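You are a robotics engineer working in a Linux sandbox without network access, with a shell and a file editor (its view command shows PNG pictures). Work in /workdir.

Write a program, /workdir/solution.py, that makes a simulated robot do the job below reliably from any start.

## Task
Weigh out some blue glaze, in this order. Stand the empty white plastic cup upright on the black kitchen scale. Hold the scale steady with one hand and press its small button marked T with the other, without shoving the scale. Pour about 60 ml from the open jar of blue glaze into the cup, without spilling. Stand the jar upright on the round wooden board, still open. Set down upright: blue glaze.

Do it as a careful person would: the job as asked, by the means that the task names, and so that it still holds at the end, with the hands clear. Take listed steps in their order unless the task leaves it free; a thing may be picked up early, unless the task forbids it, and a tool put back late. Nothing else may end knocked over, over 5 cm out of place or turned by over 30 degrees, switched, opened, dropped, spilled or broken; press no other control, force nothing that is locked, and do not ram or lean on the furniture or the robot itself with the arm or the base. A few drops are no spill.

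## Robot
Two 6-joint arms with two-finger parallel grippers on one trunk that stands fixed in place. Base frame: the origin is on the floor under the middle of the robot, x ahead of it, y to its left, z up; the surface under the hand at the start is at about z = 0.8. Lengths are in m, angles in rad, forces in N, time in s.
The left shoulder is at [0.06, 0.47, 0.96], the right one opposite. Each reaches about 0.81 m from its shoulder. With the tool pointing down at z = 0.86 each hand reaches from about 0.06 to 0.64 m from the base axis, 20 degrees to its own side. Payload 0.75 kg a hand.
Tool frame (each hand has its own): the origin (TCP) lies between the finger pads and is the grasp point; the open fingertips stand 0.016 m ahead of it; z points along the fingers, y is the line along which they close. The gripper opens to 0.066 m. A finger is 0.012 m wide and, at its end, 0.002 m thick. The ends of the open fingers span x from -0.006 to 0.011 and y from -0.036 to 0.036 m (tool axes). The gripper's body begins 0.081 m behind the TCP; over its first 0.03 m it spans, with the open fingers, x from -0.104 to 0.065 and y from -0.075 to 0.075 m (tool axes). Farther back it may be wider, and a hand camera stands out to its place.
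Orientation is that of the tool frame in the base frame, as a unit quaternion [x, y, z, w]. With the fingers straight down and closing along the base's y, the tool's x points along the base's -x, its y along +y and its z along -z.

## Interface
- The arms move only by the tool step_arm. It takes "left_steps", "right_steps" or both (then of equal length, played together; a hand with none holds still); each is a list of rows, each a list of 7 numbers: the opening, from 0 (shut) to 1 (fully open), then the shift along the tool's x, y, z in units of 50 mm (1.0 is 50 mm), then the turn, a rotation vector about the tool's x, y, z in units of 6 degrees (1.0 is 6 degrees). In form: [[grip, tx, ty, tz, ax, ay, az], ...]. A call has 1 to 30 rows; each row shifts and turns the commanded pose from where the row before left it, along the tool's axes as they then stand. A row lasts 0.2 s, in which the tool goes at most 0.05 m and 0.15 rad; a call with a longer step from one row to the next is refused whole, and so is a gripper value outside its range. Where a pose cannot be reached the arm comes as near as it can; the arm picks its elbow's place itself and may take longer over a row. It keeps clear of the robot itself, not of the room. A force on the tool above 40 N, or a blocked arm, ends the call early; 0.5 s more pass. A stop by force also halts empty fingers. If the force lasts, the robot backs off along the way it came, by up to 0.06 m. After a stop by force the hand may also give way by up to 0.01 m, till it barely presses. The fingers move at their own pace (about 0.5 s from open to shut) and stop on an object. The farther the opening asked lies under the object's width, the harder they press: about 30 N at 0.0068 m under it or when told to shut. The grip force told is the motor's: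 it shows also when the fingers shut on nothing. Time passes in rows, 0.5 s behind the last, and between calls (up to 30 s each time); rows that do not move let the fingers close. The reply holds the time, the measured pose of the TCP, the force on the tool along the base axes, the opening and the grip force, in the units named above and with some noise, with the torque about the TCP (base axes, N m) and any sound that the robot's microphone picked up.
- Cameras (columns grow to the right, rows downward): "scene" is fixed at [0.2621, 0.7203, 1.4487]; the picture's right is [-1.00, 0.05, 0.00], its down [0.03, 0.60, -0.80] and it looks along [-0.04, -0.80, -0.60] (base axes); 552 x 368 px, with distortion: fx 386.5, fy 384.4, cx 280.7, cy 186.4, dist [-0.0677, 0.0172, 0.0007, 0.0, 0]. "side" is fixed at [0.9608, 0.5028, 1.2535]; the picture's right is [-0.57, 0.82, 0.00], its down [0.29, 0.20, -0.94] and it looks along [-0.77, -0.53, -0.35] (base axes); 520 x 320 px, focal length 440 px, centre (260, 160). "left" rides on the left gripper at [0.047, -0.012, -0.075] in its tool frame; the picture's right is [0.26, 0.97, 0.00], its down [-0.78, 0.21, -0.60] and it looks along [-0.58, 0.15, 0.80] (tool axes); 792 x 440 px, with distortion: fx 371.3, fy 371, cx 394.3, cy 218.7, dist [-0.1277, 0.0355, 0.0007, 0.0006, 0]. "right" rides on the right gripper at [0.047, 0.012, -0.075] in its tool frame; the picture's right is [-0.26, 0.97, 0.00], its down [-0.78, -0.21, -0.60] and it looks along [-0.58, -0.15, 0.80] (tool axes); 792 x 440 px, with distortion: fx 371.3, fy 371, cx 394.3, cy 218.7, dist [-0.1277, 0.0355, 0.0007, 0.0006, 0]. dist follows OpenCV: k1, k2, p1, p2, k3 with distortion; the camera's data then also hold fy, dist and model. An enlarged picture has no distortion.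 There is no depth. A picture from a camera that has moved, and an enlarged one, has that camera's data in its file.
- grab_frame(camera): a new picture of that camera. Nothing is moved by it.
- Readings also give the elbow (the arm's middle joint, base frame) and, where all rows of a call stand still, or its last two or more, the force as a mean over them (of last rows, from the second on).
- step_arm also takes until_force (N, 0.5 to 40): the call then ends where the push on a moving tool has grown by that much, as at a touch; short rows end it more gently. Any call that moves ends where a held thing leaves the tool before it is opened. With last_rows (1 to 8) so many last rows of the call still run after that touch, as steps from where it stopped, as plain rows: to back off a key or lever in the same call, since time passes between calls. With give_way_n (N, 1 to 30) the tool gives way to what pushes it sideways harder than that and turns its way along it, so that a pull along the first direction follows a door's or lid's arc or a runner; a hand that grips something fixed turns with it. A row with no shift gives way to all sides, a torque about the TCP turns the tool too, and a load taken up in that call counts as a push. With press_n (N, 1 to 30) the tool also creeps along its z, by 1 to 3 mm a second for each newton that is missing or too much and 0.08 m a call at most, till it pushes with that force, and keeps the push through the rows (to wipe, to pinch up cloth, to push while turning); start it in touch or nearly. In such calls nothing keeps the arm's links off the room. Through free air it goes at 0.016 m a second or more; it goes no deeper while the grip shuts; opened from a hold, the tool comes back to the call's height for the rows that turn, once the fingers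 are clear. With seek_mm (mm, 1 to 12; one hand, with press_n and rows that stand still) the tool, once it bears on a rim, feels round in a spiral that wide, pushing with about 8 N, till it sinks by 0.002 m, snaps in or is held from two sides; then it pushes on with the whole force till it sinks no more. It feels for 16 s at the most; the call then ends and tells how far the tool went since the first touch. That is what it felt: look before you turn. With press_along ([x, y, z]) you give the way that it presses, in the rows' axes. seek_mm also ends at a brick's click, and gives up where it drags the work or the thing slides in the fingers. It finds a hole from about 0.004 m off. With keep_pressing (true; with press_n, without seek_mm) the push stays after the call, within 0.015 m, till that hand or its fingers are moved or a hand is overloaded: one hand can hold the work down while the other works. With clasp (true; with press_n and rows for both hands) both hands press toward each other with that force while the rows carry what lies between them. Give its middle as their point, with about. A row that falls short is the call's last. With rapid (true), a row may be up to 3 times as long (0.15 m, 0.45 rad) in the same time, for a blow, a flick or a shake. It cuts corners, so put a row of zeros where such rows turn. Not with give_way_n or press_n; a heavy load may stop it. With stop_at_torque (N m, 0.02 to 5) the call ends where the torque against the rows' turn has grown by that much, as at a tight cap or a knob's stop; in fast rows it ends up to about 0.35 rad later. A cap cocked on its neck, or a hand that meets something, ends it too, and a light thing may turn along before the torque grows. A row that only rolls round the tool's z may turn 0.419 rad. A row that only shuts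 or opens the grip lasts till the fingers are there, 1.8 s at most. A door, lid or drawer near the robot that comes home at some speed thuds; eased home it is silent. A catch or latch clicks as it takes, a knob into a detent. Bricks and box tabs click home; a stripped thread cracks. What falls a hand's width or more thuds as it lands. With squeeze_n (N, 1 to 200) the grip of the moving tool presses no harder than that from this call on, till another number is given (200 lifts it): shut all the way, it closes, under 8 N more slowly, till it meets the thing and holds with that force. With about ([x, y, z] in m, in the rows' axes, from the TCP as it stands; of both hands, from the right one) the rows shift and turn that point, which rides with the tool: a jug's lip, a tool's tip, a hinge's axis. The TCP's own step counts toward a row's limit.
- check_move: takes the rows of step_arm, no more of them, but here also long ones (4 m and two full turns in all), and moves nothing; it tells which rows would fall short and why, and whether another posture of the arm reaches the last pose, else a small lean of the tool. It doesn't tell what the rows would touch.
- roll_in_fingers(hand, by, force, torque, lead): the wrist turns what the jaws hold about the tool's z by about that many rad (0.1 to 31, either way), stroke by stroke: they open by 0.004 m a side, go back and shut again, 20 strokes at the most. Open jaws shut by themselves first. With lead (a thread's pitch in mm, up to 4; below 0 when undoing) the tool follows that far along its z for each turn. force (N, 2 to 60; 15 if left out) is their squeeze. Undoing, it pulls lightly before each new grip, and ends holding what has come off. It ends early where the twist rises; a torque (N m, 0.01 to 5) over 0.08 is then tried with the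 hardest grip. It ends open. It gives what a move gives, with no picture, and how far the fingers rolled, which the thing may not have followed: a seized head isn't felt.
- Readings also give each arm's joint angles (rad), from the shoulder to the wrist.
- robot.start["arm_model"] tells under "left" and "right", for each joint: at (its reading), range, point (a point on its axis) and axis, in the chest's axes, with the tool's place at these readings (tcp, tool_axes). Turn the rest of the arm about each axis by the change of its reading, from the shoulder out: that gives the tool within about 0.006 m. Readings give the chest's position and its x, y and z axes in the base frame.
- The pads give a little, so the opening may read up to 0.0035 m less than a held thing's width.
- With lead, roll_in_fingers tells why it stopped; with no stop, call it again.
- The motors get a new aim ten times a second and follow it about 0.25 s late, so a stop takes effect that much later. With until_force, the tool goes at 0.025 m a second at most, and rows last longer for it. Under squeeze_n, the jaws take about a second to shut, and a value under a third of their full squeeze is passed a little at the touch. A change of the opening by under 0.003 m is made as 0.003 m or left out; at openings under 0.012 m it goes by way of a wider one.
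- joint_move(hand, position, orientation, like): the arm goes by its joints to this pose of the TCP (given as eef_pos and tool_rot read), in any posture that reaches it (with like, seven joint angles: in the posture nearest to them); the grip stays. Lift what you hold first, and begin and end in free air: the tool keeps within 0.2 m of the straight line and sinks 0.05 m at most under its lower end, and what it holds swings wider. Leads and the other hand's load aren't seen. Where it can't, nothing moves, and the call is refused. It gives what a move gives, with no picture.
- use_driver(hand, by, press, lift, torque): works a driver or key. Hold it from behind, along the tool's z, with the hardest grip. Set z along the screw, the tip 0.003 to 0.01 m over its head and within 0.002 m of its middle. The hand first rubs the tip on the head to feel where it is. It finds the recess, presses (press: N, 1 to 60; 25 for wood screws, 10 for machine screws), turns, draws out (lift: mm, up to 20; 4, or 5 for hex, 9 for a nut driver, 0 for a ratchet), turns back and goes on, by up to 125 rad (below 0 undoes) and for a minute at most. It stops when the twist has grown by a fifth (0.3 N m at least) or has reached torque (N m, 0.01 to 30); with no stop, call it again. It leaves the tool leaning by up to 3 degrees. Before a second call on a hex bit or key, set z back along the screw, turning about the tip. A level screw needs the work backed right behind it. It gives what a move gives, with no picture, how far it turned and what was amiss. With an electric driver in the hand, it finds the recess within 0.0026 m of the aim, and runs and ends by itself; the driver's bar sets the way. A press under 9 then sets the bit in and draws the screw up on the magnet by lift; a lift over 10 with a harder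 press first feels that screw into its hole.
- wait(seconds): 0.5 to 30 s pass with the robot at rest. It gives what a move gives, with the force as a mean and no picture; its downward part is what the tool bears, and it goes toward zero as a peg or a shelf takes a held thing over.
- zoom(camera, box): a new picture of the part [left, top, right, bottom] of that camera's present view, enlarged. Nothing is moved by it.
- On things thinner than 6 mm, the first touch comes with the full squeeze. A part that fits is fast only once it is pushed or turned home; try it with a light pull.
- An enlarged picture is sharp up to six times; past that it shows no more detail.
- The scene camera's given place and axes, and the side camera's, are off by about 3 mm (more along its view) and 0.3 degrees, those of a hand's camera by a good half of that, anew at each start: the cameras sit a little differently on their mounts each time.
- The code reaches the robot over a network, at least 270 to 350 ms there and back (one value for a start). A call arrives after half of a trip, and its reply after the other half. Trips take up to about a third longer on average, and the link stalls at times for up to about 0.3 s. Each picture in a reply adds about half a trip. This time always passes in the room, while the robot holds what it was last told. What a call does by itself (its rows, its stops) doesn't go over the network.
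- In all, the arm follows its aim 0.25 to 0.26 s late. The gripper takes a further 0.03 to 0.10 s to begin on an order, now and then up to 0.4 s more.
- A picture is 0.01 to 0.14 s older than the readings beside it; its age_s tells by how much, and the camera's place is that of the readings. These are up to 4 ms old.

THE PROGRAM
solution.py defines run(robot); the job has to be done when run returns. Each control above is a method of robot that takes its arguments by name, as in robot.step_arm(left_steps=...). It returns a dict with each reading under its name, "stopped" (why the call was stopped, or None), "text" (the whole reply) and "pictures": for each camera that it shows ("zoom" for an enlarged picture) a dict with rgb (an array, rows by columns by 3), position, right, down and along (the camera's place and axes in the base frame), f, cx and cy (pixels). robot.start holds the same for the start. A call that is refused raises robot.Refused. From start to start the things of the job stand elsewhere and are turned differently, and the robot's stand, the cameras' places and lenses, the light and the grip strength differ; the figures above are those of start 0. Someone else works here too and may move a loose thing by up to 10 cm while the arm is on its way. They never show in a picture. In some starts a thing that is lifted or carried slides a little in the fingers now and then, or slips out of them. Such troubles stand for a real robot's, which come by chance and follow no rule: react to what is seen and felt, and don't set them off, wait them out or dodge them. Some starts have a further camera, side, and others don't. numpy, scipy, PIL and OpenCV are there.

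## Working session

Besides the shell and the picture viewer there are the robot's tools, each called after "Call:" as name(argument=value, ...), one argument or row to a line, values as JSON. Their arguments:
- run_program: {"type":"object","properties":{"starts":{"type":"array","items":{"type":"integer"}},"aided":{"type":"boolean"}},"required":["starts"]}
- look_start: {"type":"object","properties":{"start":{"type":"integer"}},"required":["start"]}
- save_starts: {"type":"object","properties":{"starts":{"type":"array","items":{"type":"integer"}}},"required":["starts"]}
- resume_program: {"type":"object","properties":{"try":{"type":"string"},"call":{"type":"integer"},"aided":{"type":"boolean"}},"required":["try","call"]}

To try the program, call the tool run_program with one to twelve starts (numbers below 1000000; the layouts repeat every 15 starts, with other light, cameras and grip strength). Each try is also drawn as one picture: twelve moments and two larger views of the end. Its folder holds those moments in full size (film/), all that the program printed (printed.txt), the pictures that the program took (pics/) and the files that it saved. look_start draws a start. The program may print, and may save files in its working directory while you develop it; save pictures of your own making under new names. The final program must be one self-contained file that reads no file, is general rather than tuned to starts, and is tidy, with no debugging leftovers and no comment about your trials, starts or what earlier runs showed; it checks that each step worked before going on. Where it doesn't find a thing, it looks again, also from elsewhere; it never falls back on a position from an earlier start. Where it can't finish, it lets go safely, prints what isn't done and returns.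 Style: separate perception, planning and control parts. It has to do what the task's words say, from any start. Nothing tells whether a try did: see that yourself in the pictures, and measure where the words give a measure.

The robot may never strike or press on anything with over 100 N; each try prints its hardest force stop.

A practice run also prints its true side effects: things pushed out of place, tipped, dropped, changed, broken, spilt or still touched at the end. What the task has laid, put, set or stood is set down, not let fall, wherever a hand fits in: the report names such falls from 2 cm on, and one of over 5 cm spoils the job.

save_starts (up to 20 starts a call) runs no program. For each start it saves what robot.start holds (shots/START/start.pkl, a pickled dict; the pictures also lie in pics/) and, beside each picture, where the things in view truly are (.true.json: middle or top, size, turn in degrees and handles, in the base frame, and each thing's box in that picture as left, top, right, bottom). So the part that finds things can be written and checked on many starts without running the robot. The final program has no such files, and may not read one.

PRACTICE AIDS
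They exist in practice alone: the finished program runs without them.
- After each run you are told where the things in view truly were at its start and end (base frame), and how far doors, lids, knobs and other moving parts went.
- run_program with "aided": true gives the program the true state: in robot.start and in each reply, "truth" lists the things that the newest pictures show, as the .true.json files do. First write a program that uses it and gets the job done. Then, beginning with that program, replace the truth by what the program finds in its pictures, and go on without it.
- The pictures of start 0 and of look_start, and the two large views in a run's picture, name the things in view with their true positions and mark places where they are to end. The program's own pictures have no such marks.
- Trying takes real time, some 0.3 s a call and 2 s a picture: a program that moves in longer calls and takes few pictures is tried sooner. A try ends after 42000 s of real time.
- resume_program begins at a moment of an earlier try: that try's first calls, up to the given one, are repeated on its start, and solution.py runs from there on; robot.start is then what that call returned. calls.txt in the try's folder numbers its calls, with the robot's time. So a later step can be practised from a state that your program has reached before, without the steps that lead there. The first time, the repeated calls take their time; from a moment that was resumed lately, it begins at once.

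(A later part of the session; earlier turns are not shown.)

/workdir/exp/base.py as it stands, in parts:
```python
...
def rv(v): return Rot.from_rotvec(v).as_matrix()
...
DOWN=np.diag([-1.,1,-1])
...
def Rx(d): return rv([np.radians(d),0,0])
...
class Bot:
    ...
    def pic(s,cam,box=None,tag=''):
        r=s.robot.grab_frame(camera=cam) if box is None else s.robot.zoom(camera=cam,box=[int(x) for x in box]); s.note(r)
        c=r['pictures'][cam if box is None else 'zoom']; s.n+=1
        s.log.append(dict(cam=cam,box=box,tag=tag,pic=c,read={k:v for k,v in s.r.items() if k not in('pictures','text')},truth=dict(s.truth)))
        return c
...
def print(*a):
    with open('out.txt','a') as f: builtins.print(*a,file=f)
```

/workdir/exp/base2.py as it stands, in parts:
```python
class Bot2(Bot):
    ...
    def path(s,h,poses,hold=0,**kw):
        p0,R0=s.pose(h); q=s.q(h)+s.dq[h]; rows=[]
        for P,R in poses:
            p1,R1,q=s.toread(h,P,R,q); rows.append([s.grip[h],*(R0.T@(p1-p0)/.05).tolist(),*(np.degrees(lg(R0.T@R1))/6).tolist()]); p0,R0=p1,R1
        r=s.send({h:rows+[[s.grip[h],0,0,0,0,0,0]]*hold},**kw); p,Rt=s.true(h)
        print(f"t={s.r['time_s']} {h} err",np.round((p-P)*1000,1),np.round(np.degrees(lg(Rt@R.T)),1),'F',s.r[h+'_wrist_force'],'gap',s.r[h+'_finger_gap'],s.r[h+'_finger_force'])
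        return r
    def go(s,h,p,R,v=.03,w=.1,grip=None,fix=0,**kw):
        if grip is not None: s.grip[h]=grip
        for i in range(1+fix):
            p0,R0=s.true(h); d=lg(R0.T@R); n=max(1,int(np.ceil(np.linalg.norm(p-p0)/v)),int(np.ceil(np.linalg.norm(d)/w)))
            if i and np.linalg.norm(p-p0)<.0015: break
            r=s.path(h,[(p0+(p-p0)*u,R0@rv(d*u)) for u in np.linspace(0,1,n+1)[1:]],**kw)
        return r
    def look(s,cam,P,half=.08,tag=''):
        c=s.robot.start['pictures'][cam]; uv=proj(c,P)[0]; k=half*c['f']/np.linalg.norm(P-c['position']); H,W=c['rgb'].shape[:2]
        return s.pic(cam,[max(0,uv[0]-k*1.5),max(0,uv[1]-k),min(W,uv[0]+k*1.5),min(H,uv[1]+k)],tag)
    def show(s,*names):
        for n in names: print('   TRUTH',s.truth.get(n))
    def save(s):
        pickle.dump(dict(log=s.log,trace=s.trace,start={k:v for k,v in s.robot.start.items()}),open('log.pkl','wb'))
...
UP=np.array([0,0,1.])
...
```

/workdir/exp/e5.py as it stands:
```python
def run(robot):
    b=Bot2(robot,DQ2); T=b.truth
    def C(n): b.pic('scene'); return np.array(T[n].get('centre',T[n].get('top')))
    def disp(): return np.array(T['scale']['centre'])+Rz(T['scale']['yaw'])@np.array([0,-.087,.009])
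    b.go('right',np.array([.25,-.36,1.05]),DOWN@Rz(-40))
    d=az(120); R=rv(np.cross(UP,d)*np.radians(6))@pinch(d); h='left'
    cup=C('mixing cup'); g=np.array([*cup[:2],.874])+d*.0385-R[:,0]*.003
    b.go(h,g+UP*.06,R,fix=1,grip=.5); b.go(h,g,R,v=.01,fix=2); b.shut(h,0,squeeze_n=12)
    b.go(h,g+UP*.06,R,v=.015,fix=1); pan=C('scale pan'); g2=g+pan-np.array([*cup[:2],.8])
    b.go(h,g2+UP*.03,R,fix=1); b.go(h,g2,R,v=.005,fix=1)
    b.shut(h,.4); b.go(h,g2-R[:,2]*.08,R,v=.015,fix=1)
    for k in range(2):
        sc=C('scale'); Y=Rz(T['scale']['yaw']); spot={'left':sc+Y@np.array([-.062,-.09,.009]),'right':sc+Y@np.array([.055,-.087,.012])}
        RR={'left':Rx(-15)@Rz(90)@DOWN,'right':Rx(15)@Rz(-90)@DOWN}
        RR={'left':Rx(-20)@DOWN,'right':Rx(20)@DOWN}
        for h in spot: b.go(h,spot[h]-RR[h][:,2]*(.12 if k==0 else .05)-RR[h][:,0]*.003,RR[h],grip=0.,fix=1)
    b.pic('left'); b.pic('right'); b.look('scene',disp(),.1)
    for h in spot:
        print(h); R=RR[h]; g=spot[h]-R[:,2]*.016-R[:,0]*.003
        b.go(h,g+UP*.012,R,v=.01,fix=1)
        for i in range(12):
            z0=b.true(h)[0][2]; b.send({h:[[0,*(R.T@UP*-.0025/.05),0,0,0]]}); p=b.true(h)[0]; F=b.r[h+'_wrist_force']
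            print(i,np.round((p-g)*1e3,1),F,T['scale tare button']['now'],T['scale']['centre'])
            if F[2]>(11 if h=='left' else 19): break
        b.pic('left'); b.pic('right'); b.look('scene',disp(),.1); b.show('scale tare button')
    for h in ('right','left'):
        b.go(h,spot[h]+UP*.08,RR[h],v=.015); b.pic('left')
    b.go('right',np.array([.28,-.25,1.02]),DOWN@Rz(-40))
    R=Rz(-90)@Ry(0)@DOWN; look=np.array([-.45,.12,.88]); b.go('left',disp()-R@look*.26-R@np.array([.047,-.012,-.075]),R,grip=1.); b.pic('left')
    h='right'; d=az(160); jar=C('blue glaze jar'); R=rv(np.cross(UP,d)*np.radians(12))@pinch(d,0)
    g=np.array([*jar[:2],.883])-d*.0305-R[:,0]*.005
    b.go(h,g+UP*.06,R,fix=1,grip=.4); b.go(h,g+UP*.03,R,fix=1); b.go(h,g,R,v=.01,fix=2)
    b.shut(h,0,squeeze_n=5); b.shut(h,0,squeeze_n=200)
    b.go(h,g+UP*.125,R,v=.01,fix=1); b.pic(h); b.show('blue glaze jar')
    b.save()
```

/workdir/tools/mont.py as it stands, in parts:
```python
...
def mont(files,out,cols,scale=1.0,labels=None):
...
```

View /workdir/view/a.png

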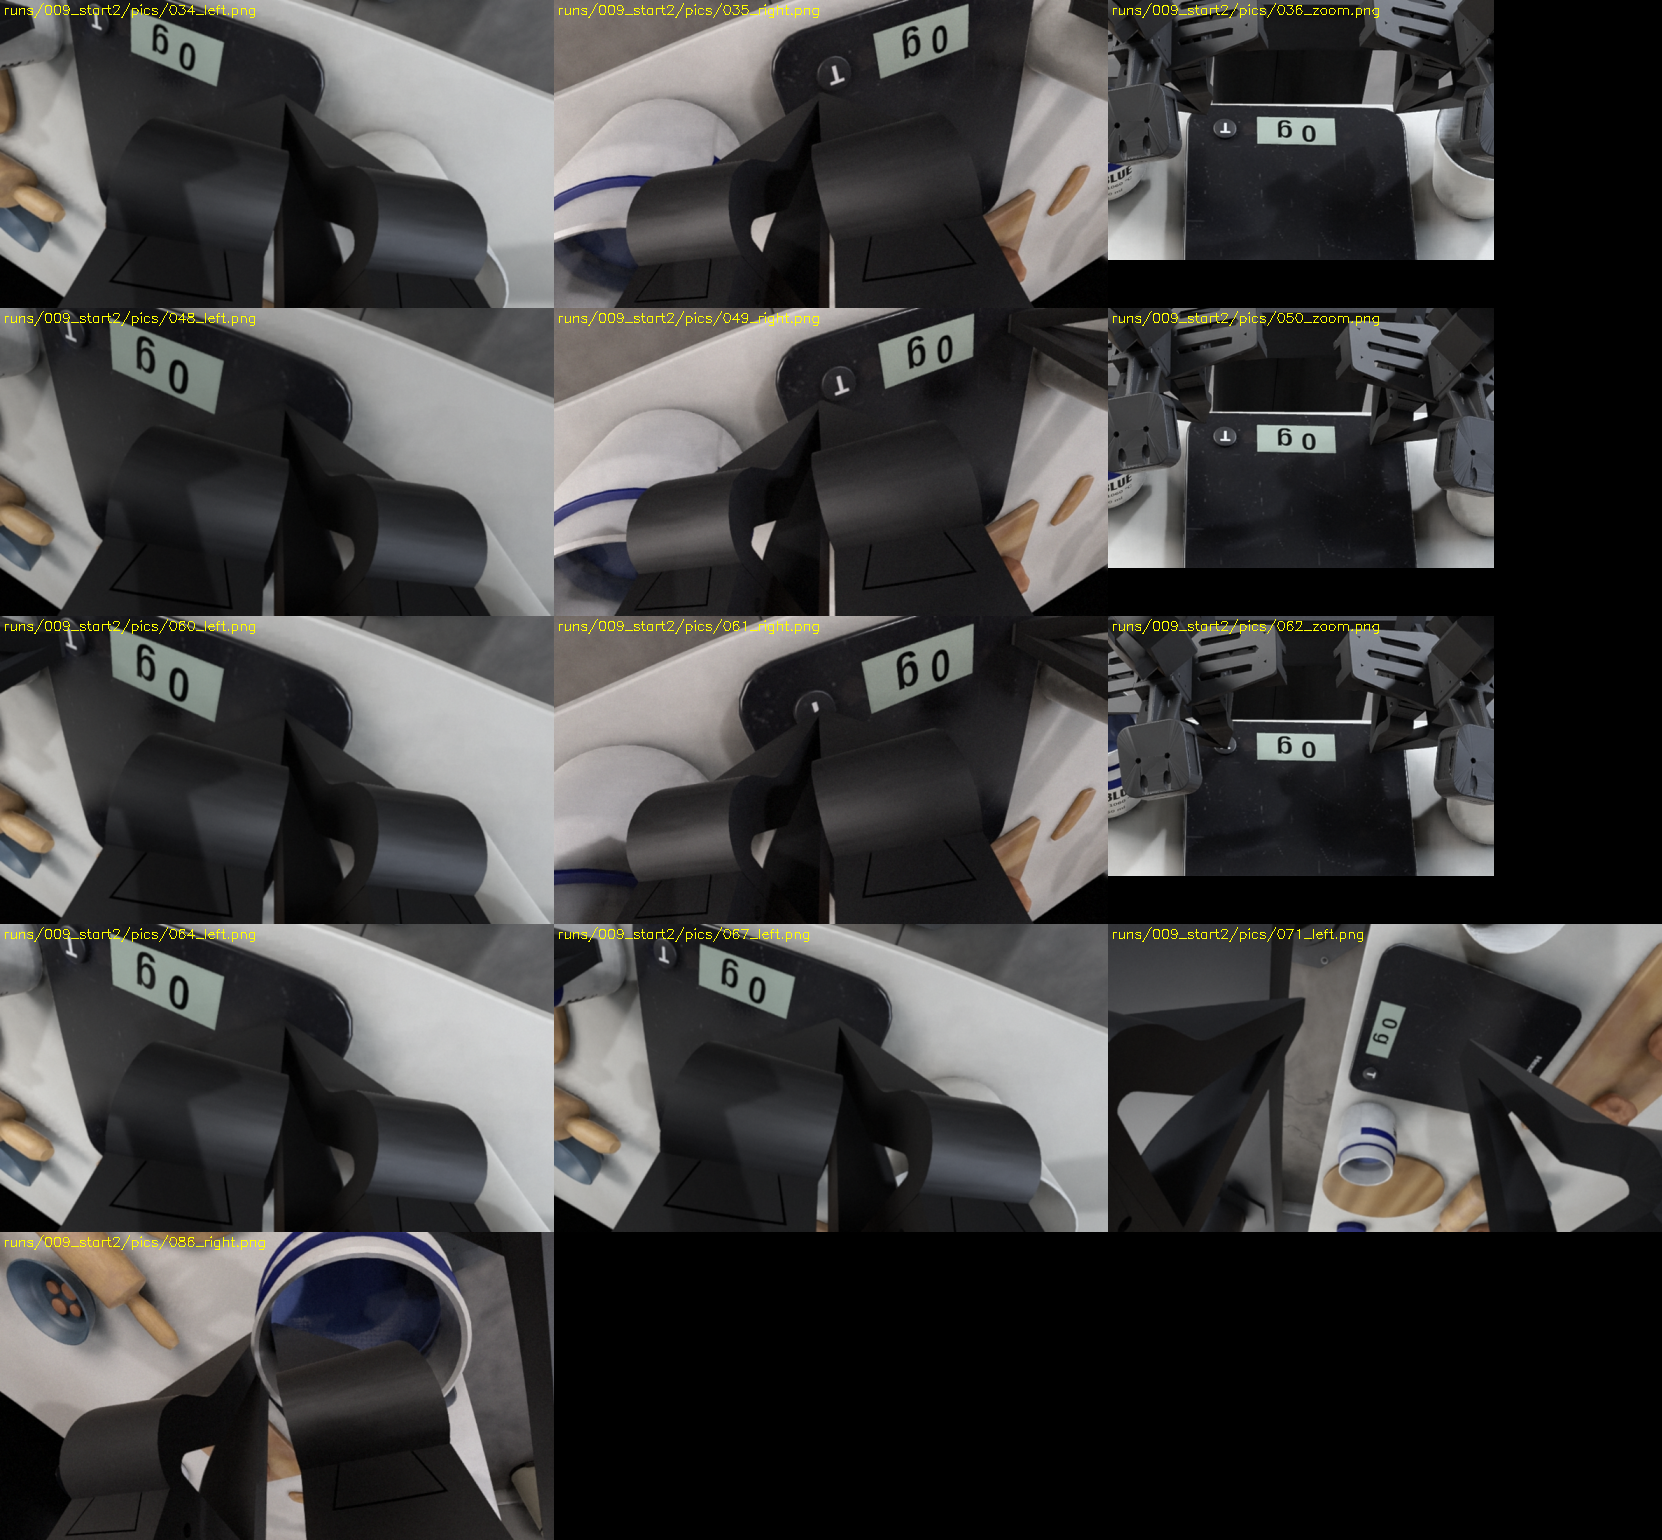

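```bash
cd /workdir; python3 - <<'E'
s=open('exp/e5.py').read()
s=s.replace("""    b.go(h,g+UP*.06,R,fix=1,grip=.5); b.go(h,g,R""","""    b.go(h,g+UP*.06,R,fix=1,grip=.5); cup=C('mixing cup'); g=np.array([*cup[:2],.874])+d*.0385-R[:,0]*.003; b.go(h,g+UP*.04,R,fix=1); b.go(h,g,R""")
s=s.replace("RR={'left':Rx(-20)@DOWN,'right':Rx(20)@DOWN}","RR={'left':Rx(-28)@DOWN,'right':Rx(0)@DOWN}")
s=s.replace("b.pic('left'); b.pic('right'); b.look('scene',disp(),.1)\n    for h in spot:\n        print","b.pic('left')\n    for h in spot:\n        print")
s=s.replace("b.pic('left'); b.pic('right'); b.look('scene',disp(),.1); b.show('scale tare button')","b.pic('left'); b.pic('right')")
s=s.replace("    b.save()","""    cup=C('mixing cup'); lip0=np.array([*jar[:2],.883])+d*.0305; ax=np.cross(UP,d)
    def at(th,lip): Q=rv(ax*np.radians(th)); return lip+Q@(g-lip0),Q@R
    def lipat(th): return np.array([*cup[:2],.893+np.interp(th,[0,30,45,60,80],[.105,.075,.052,.038,.03])])-d*.008
    b.go(h,*at(0,lipat(0)-d*0+np.array([-.03,-.03,0])),v=.015)
    b.path(h,[at(t,lipat(t)+np.array([-.03,-.03,0])*(1-t/30)) for t in np.linspace(0,30,16)[1:]]); b.pic('left'); b.pic('right')
    for th in range(33,70,3):
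        b.path(h,[at(t,lipat(t)) for t in (th-2,th-1,th)]); b.pic('left'); b.pic('right'); print(th); b.show('blue glaze jar','mixing cup')
    b.save()""")
open('exp/e5.py','w').write(s)
E
cat exp/base.py exp/base2.py exp/e5.py > solution.py
```

```text
(no output)
```

Call:
run_program(
  starts=[2],
  aided=true,
)

```text
start 2: the program crashed; ended at 104 s after 81 calls; force stops 0; side effects: glaze blue is still touched; picture: runs/010_start2/film.png
truly, at the start (base frame, m): mixing cup middle [0.297, 0.18, 0.838], turned -114.0 degrees; scale pan top [0.391, -0.032, 0.818], turned -91.0 degrees; scale middle [0.373, -0.032, 0.809], turned -91.0 degrees; scale tare button middle [0.286, -0.085, 0.819], slid to -0.0 (shut 0.0, open 0.002); blue glaze jar middle [0.304, -0.183, 0.841], turned 85.0 degrees; wooden bat middle [0.375, -0.36, 0.804], turned -90.0 degrees; rolling pin middle [0.535, -0.34, 0.828], turned -90.0 degrees; large ball of soft clay middle [0.6, 0.06, 0.834]; small ball of soft clay middle [0.61, -0.055, 0.831]; clay board middle [0.605, 0.0, 0.806], turned -88.0 degrees; wooden rib middle [0.58, 0.222, 0.803], turned -20.0 degrees; cut-out clay disc middle [0.63, -0.33, 0.809], turned -90.0 degrees
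truly, at the end (base frame, m): mixing cup middle [0.39, -0.031, 0.856], turned -110.0 degrees; scale pan top [0.391, -0.032, 0.818], turned -91.0 degrees; scale middle [0.373, -0.032, 0.809], turned -91.0 degrees; scale tare button middle [0.286, -0.085, 0.819], slid to -0.0 (shut 0.0, open 0.002); blue glaze jar middle [0.449, -0.052, 0.954], turned 84.0 degrees; wooden bat middle [0.375, -0.36, 0.804], turned -90.0 degrees; small ball of soft clay middle [0.61, -0.055, 0.831]; large ball of soft clay middle [0.6, 0.06, 0.834]; clay board middle [0.605, 0.0, 0.806], turned -88.0 degrees; rolling pin middle [0.535, -0.34, 0.828], turned -90.0 degrees; small round pot middle [0.799, -0.074, 0.946], turned -98.0 degrees; wooden rib middle [0.58, 0.222, 0.803], turned -20.0 degrees; small round pot middle [0.818, -0.023, 0.946], turned -98.0 degrees; scrap dish middle [0.65, -0.33, 0.818], turned -90.0 degrees; cut-out clay disc middle [0.65, -0.35, 0.809], turned -90.0 degrees; slant-mouthed pot middle [0.858, -0.069, 0.943], turned -98.0 degrees
truly, parts that move: scale tare button slides from 0 (shut) to 2 (open) mm: -0 at the start, -0 to 2 on the way, -0 at the end
Traceback (most recent call last):
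  File "solution.py", line 184, in run
    b.path(h,[at(t,lipat(t)) for t in (th-2,th-1,th)]); b.pic('left'); b.pic('right'); print(th); b.show('blue glaze jar','mixing cup')
    ~~~~~~^^^^^^^^^^^^^^^^^^^^^^^^^^^^^^^^^^^^^^^^^^^^
  File "solution.py", line 121, in path
    r=s.send({h:rows+[[s.grip[h],0,0,0,0,0,0]]*hold},**kw); p,Rt=s.true(h)
  File "solution.py", line 107, in send
    r=s.robot.step_arm(**{h+'_steps':x[k:k+30] for h,x in rows.items()},**kw); s.note(r)
Refused: row 1 steps farther than a row can; nothing moved
```

```bash
cd /workdir; grep -A14 '^right' runs/010_start2/out.txt| cut -c1-120; grep -A200 '^33' runs/010_start2/out.txt| grep -v "cup'" | sed "s/'size.*'yaw'/yaw/" | cut -c1-150 ; python3 - <<'E'
import sys,glob,cv2; sys.path.insert(0,'tools'); from mont import mont
f=[x for x in sorted(glob.glob('runs/010_start2/pics/*.png')) if 'left' in x or 'right' in x][2:]
mont(f[:10]+f[10::2][::2]+f[11::2][::2],'view/a.png',4,.55)
E
```

```text
right
t=52.7 right err [1.1 0.9 4.1] [ 0.1  0.  -0.2] F [1.6, 2.6, 5.8] gap 0.0 18.2
t=53.7 right err [ 0.8  0.3 -0.5] [ 0.2  0.1 -0.3] F [1.8, 3.4, 5.1] gap 0.0 17.8
0 [0.8 0.4 9.6] [1.1, 3.0, 6.1] -0.0 [0.373, -0.032, 0.809]
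1 [0.8 0.1 6.7] [1.3, 1.9, 5.2] -0.0 [0.373, -0.032, 0.809]
2 [0.5 0.1 4.7] [2.1, 2.7, 6.3] 0.0 [0.373, -0.032, 0.809]
   TEXT ['heard: click']
3 [0.4 0.1 3. ] [1.2, 1.8, 7.9] 0.0016 [0.373, -0.032, 0.809]
4 [0.5 0.1 2.5] [2.2, 1.3, 14.6] 0.002 [0.373, -0.032, 0.809]
5 [0.5 0.1 2.5] [-1.4, -3.8, 16.6] 0.002 [0.373, -0.032, 0.809]
6 [0.8 0.2 2.5] [-1.7, -3.5, 20.0] 0.002 [0.373, -0.032, 0.809]
t=64.0 right err [ -4.1  -3.9 -27.8] [-1.9  1.3 -0. ] F [-0.9, -1.9, -7.1] gap 0.0 17.7
t=66.3 left err [ -0.8   6.  -27.8] [ 2.5  1.4 -0.1] F [-0.3, 0.8, -9.5] gap 0.0 0.2
t=69.3 right err [0.2 2.5 4.6] [ 1.  -0.5 -0. ] F [8.6, 9.5, 1.4] gap 0.0 17.7
t=73.5 left err [ 0.  -0.1 15.2] [-1.6 -1.   0.8] F [-7.4, 18.5, -5.4] gap 0.066 0.0
33
   TRUTH {'name': 'blue glaze jar', 'centre': [0.449, -0.053, 0.955], yaw: 84.0, 'tilt': 28, 'foot_top_z': [0.896, 1.013]}
   TEXT ['the right forearm leant on something, up to 7 N']
t=102.7 right err [ 8.3 -7.3 10.2] [ 3.3  7.3 -0.7] F [-5.3, -13.5, -0.6] gap 0.0034 23.2
36
   TRUTH {'name': 'blue glaze jar', 'centre': [0.449, -0.052, 0.954], yaw: 84.0, 'tilt': 28, 'foot_top_z': [0.896, 1.013]}
```

View /workdir/view/a.png

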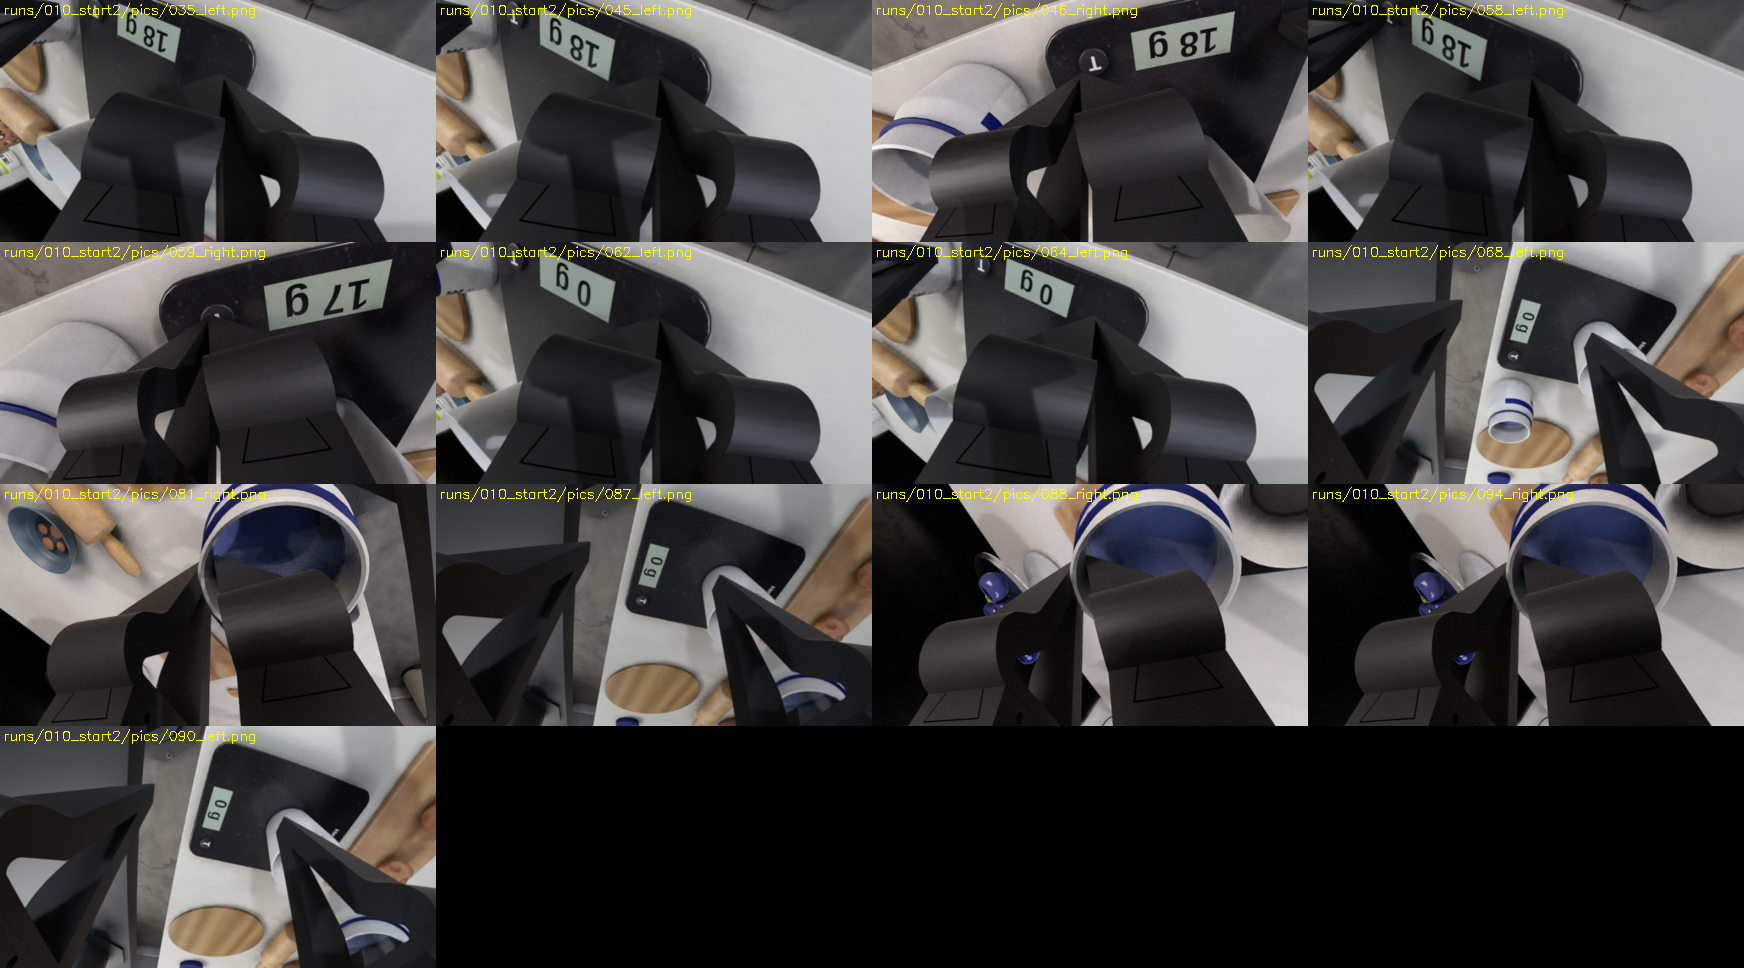

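```bash
cd /workdir; ls; ls runs exp tools; cat exp/base.py exp/base2.py exp/e5.py
```

```text
exp
pics
runs
shots
solution.py
start0
tools
view
exp:
base.py
base2.py
e1.py
e2.py
e3.py
e4.py
e5.py

runs:
002_start0
003_start2
003_start9
004_start2
004_start8
004_start9
005_start2
006_start2
007_start2
008_start2
009_start2
010_start2

tools:
calfit.py
geo.py
mont.py
truths.py
import numpy as np, json, pickle, cv2, time
from scipy.spatial.transform import Rotation as Rot
np.set_printoptions(precision=4,suppress=True,linewidth=160)
def rv(v): return Rot.from_rotvec(v).as_matrix()
def lg(R): return Rot.from_matrix(R).as_rotvec()
DOWN=np.diag([-1.,1,-1])
def Rz(d): return rv([0,0,np.radians(d)])
def Rx(d): return rv([np.radians(d),0,0])
def Ry(d): return rv([0,np.radians(d),0])
class Kin:
    def __init__(s,start,hand):
        m=start['arm_model'][hand]; ix=[0,1,3,4,5,6]
        C=np.array(start['chest axes']).T; o=np.array(start['chest position'])
        s.ix=ix; s.q0=np.array(m['at'])[ix]; s.lim=np.array(m['range'])[ix]
        s.pt=np.array(m['point'])[ix]@C.T+o; s.ax=np.array(m['axis'])[ix]@C.T
        s.ax/=np.linalg.norm(s.ax,axis=1)[:,None]
        s.p0=C@np.array(m['tcp'])+o; s.R0=Rot.from_matrix(C@np.array(m['tool_axes']).T).as_matrix()
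    def fk(s,q,full=False):
        R=np.eye(3); t=np.zeros(3); P=[];A=[]
        for a,p,d in zip(s.ax,s.pt,q-s.q0):
            P.append(R@p+t);A.append(R@a)
            Q=rv(a*d); t=R@(p-Q@p)+t; R=R@Q
        p=R@s.p0+t
        if full: return p,R@s.R0,np.array(P),np.array(A)
        return p,R@s.R0
    def jac(s,q):
        p,R,P,A=s.fk(q,True)
        return np.vstack([np.cross(A,p-P).T,A.T])
    def ik(s,p,R,q):
        q=np.array(q,float)
        for i in range(60):
            pp,RR=s.fk(q); e=np.r_[p-pp,lg(R@RR.T)*.3]
            if np.linalg.norm(e)<1e-5: break
            J=s.jac(q); J[3:]*=.3
            dq=J.T@np.linalg.solve(J@J.T+1e-4*np.eye(6),e)
            q=np.clip(q+dq*min(1,.4/np.abs(dq).max()),s.lim[:,0],s.lim[:,1])
        return q,np.linalg.norm(e)
class Bot:
    def __init__(s,robot):
        s.robot=robot; s.r=robot.start; s.grip={'left':1.,'right':1.}; s.log=[]; s.truth={}
        for h in s.grip:
            g=s.r[h+'_finger_gap']; s.grip[h]=1. if g>.064 else (0. if s.r[h+'_finger_force']>5 else g/.066)
        s.note(s.r); s.n=0
    def note(s,r):
        if 'left_eef_pos' in r: s.r=r
        for t in r.get('truth',[]): s.truth[t['name']]=t
    def pose(s,h): return np.array(s.r[h+'_eef_pos']),Rot.from_quat(s.r[h+'_tool_rot']).as_matrix()
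    def q(s,h): return np.array(s.r[h+'_joint angles'])[[0,1,3,4,5,6]]
    def rows(s,h,p,R,n,grip=None,ease=True):
        p0,R0=s.pose(h); w=lg(R0.T@R); g=s.grip[h] if grip is None else grip
        u=np.linspace(0,1,n+1)
        if ease and n>3: u=.5*u+.5*(3*u*u-2*u**3)
        out=[]
        for a,b in zip(u[:-1],u[1:]):
            Ra=R0@rv(w*a)
            out.append([float(g),*(Ra.T@(p-p0)*(b-a)/.05).tolist(),*(np.degrees(w*(b-a))/6).tolist()])
        return out
    def move(s,goals,v=.03,w=.1,hold=0,show=True,**kw):
        n=1
        for h,g in goals.items():
            p0,R0=s.pose(h); n=max(n,int(np.ceil(np.linalg.norm(g[0]-p0)/v)),int(np.ceil(np.linalg.norm(lg(R0.T@g[1]))/w)))
        rows={}
        for h,g in goals.items():
            if len(g)>2: s.grip[h]=g[2]
            rows[h]=s.rows(h,np.array(g[0]),g[1],n)+[[s.grip[h],0,0,0,0,0,0]]*hold
        n+=hold
        for k in range(0,n,30):
            r=s.robot.step_arm(**{h+'_steps':x[k:k+30] for h,x in rows.items()},**kw); s.note(r)
            if r['stopped']: print('STOP',r['stopped']); break
        if show:
          for h,g in goals.items():
            p,R=s.pose(h); print(f"t={s.r['time_s']} {h} err mm",np.round((p-g[0])*1000,1),'deg',np.round(np.degrees(lg(R@g[1].T)),1),'F',s.r[h+'_wrist_force'],'gap',s.r[h+'_finger_gap'],s.r[h+'_finger_force'],'q',s.q(h))
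        return r
    def shut(s,h,g,**kw):
        s.grip[h]=g; r=s.robot.step_arm(**{h+'_steps':[[g,0,0,0,0,0,0]]},**kw); s.note(r); print('grip',h,g,r[h+'_finger_gap'],r[h+'_finger_force'],r['stopped']); return r
    def pic(s,cam,box=None,tag=''):
        r=s.robot.grab_frame(camera=cam) if box is None else s.robot.zoom(camera=cam,box=[int(x) for x in box]); s.note(r)
        c=r['pictures'][cam if box is None else 'zoom']; s.n+=1
        s.log.append(dict(cam=cam,box=box,tag=tag,pic=c,read={k:v for k,v in s.r.items() if k not in('pictures','text')},truth=dict(s.truth)))
        return c
    def save(s):
        pickle.dump(dict(log=s.log,start={k:v for k,v in s.robot.start.items()}),open('log.pkl','wb'))
def proj(c,P):
    P=np.atleast_2d(P)-c['position']
    x=P@c['right']/(P@c['along']); y=P@c['down']/(P@c['along'])
    d=c.get('dist')
    if d is not None:
        r2=x*x+y*y; k=1+d[0]*r2+d[1]*r2*r2+d[4]*r2**3
        x,y=x*k+2*d[2]*x*y+d[3]*(r2+2*x*x), y*k+d[2]*(r2+2*y*y)+2*d[3]*x*y
    return np.c_[c['f']*x+c['cx'],c.get('fy',c['f'])*y+c['cy']]
import builtins
def print(*a):
    with open('out.txt','a') as f: builtins.print(*a,file=f)
class Bot2(Bot):
    def __init__(s,robot,dq):
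        s.trace=[]; Bot.__init__(s,robot); s.K={h:Kin(robot.start,h) for h in dq}; s.dq={h:np.radians(dq[h]) for h in dq}
        s.cmd={h:Bot.pose(s,h) for h in dq}
    def true(s,h):
        p,R=s.pose(h); K=s.K[h]; q=s.q(h); p0,R0=K.fk(q); p1,R1=K.fk(q+s.dq[h]); return p+p1-p0,R1
    def toread(s,h,p,R,q):
        K=s.K[h]; q,e=K.ik(p,R,q)
        if e>.002: print('IK miss',h,e)
        return (*K.fk(q-s.dq[h]),q)
    def send(s,rows,**kw):
        n=len(list(rows.values())[0])
        for k in range(0,n,30):
            r=s.robot.step_arm(**{h+'_steps':x[k:k+30] for h,x in rows.items()},**kw); s.note(r)
            for h,x in rows.items():
                p,R=s.cmd[h]
                for w in x[k:k+30]: p=p+R@np.array(w[1:4])*.05; R=R@rv(np.radians(6)*np.array(w[4:]))
                s.cmd[h]=p,R
            s.trace.append(dict(cmd=dict(s.cmd),hands=list(rows),kw=kw,read={k:v for k,v in r.items() if k not in('pictures','truth')}))
            extra=[l for l in r['text'].split('\n') if not l.startswith(('left','right','chest','time_s'))]
            if extra: print('   TEXT',extra)
            if r['stopped']: print('STOP',r['stopped']); break
        return r
    def path(s,h,poses,hold=0,**kw):
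        p0,R0=s.pose(h); q=s.q(h)+s.dq[h]; rows=[]
        for P,R in poses:
            p1,R1,q=s.toread(h,P,R,q); rows.append([s.grip[h],*(R0.T@(p1-p0)/.05).tolist(),*(np.degrees(lg(R0.T@R1))/6).tolist()]); p0,R0=p1,R1
        r=s.send({h:rows+[[s.grip[h],0,0,0,0,0,0]]*hold},**kw); p,Rt=s.true(h)
        print(f"t={s.r['time_s']} {h} err",np.round((p-P)*1000,1),np.round(np.degrees(lg(Rt@R.T)),1),'F',s.r[h+'_wrist_force'],'gap',s.r[h+'_finger_gap'],s.r[h+'_finger_force'])
        return r
    def go(s,h,p,R,v=.03,w=.1,grip=None,fix=0,**kw):
        if grip is not None: s.grip[h]=grip
        for i in range(1+fix):
            p0,R0=s.true(h); d=lg(R0.T@R); n=max(1,int(np.ceil(np.linalg.norm(p-p0)/v)),int(np.ceil(np.linalg.norm(d)/w)))
            if i and np.linalg.norm(p-p0)<.0015: break
            r=s.path(h,[(p0+(p-p0)*u,R0@rv(d*u)) for u in np.linspace(0,1,n+1)[1:]],**kw)
        return r
    def look(s,cam,P,half=.08,tag=''):
        c=s.robot.start['pictures'][cam]; uv=proj(c,P)[0]; k=half*c['f']/np.linalg.norm(P-c['position']); H,W=c['rgb'].shape[:2]
        return s.pic(cam,[max(0,uv[0]-k*1.5),max(0,uv[1]-k),min(W,uv[0]+k*1.5),min(H,uv[1]+k)],tag)
    def show(s,*names):
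        for n in names: print('   TRUTH',s.truth.get(n))
    def save(s):
        pickle.dump(dict(log=s.log,trace=s.trace,start={k:v for k,v in s.robot.start.items()}),open('log.pkl','wb'))
def pinch(d,lean=0,out=0):
    """tool y along horizontal d, leaning about it"""
    z=np.array([0,0,-1.]); R=np.c_[np.cross(d,z),d,z]; return R@Rx(out)@Ry(lean)
def az(a): return np.array([np.cos(np.radians(a)),np.sin(np.radians(a)),0])
UP=np.array([0,0,1.])
DQ2=dict(left=[-1.8,-1.3,1.3,5.4,-.6,2.3],right=[1.5,.4,-1.4,-3.5,1.6,.3])
def run(robot):
    b=Bot2(robot,DQ2); T=b.truth
    def C(n): b.pic('scene'); return np.array(T[n].get('centre',T[n].get('top')))
    def disp(): return np.array(T['scale']['centre'])+Rz(T['scale']['yaw'])@np.array([0,-.087,.009])
    b.go('right',np.array([.25,-.36,1.05]),DOWN@Rz(-40))
    d=az(120); R=rv(np.cross(UP,d)*np.radians(6))@pinch(d); h='left'
    cup=C('mixing cup'); g=np.array([*cup[:2],.874])+d*.0385-R[:,0]*.003
    b.go(h,g+UP*.06,R,fix=1,grip=.5); cup=C('mixing cup'); g=np.array([*cup[:2],.874])+d*.0385-R[:,0]*.003; b.go(h,g+UP*.04,R,fix=1); b.go(h,g,R,v=.01,fix=2); b.shut(h,0,squeeze_n=12)
    b.go(h,g+UP*.06,R,v=.015,fix=1); pan=C('scale pan'); g2=g+pan-np.array([*cup[:2],.8])
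    b.go(h,g2+UP*.03,R,fix=1); b.go(h,g2,R,v=.005,fix=1)
    b.shut(h,.4); b.go(h,g2-R[:,2]*.08,R,v=.015,fix=1)
    for k in range(2):
        sc=C('scale'); Y=Rz(T['scale']['yaw']); spot={'left':sc+Y@np.array([-.062,-.09,.009]),'right':sc+Y@np.array([.055,-.087,.012])}
        RR={'left':Rx(-15)@Rz(90)@DOWN,'right':Rx(15)@Rz(-90)@DOWN}
        RR={'left':Rx(-28)@DOWN,'right':Rx(0)@DOWN}
        for h in spot: b.go(h,spot[h]-RR[h][:,2]*(.12 if k==0 else .05)-RR[h][:,0]*.003,RR[h],grip=0.,fix=1)
    b.pic('left')
    for h in spot:
        print(h); R=RR[h]; g=spot[h]-R[:,2]*.016-R[:,0]*.003
        b.go(h,g+UP*.012,R,v=.01,fix=1)
        for i in range(12):
            z0=b.true(h)[0][2]; b.send({h:[[0,*(R.T@UP*-.0025/.05),0,0,0]]}); p=b.true(h)[0]; F=b.r[h+'_wrist_force']
            print(i,np.round((p-g)*1e3,1),F,T['scale tare button']['now'],T['scale']['centre'])
            if F[2]>(11 if h=='left' else 19): break
        b.pic('left'); b.pic('right')
    for h in ('right','left'):
        b.go(h,spot[h]+UP*.08,RR[h],v=.015); b.pic('left')
    b.go('right',np.array([.28,-.25,1.02]),DOWN@Rz(-40))
    R=Rz(-90)@Ry(0)@DOWN; look=np.array([-.45,.12,.88]); b.go('left',disp()-R@look*.26-R@np.array([.047,-.012,-.075]),R,grip=1.); b.pic('left')
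    h='right'; d=az(160); jar=C('blue glaze jar'); R=rv(np.cross(UP,d)*np.radians(12))@pinch(d,0)
    g=np.array([*jar[:2],.883])-d*.0305-R[:,0]*.005
    b.go(h,g+UP*.06,R,fix=1,grip=.4); b.go(h,g+UP*.03,R,fix=1); b.go(h,g,R,v=.01,fix=2)
    b.shut(h,0,squeeze_n=5); b.shut(h,0,squeeze_n=200)
    b.go(h,g+UP*.125,R,v=.01,fix=1); b.pic(h); b.show('blue glaze jar')
    cup=C('mixing cup'); lip0=np.array([*jar[:2],.883])+d*.0305; ax=np.cross(UP,d)
    def at(th,lip): Q=rv(ax*np.radians(th)); return lip+Q@(g-lip0),Q@R
    def lipat(th): return np.array([*cup[:2],.893+np.interp(th,[0,30,45,60,80],[.105,.075,.052,.038,.03])])-d*.008
    b.go(h,*at(0,lipat(0)-d*0+np.array([-.03,-.03,0])),v=.015)
    b.path(h,[at(t,lipat(t)+np.array([-.03,-.03,0])*(1-t/30)) for t in np.linspace(0,30,16)[1:]]); b.pic('left'); b.pic('right')
    for th in range(33,70,3):
        b.path(h,[at(t,lipat(t)) for t in (th-2,th-1,th)]); b.pic('left'); b.pic('right'); print(th); b.show('blue glaze jar','mixing cup')
    b.save()
```

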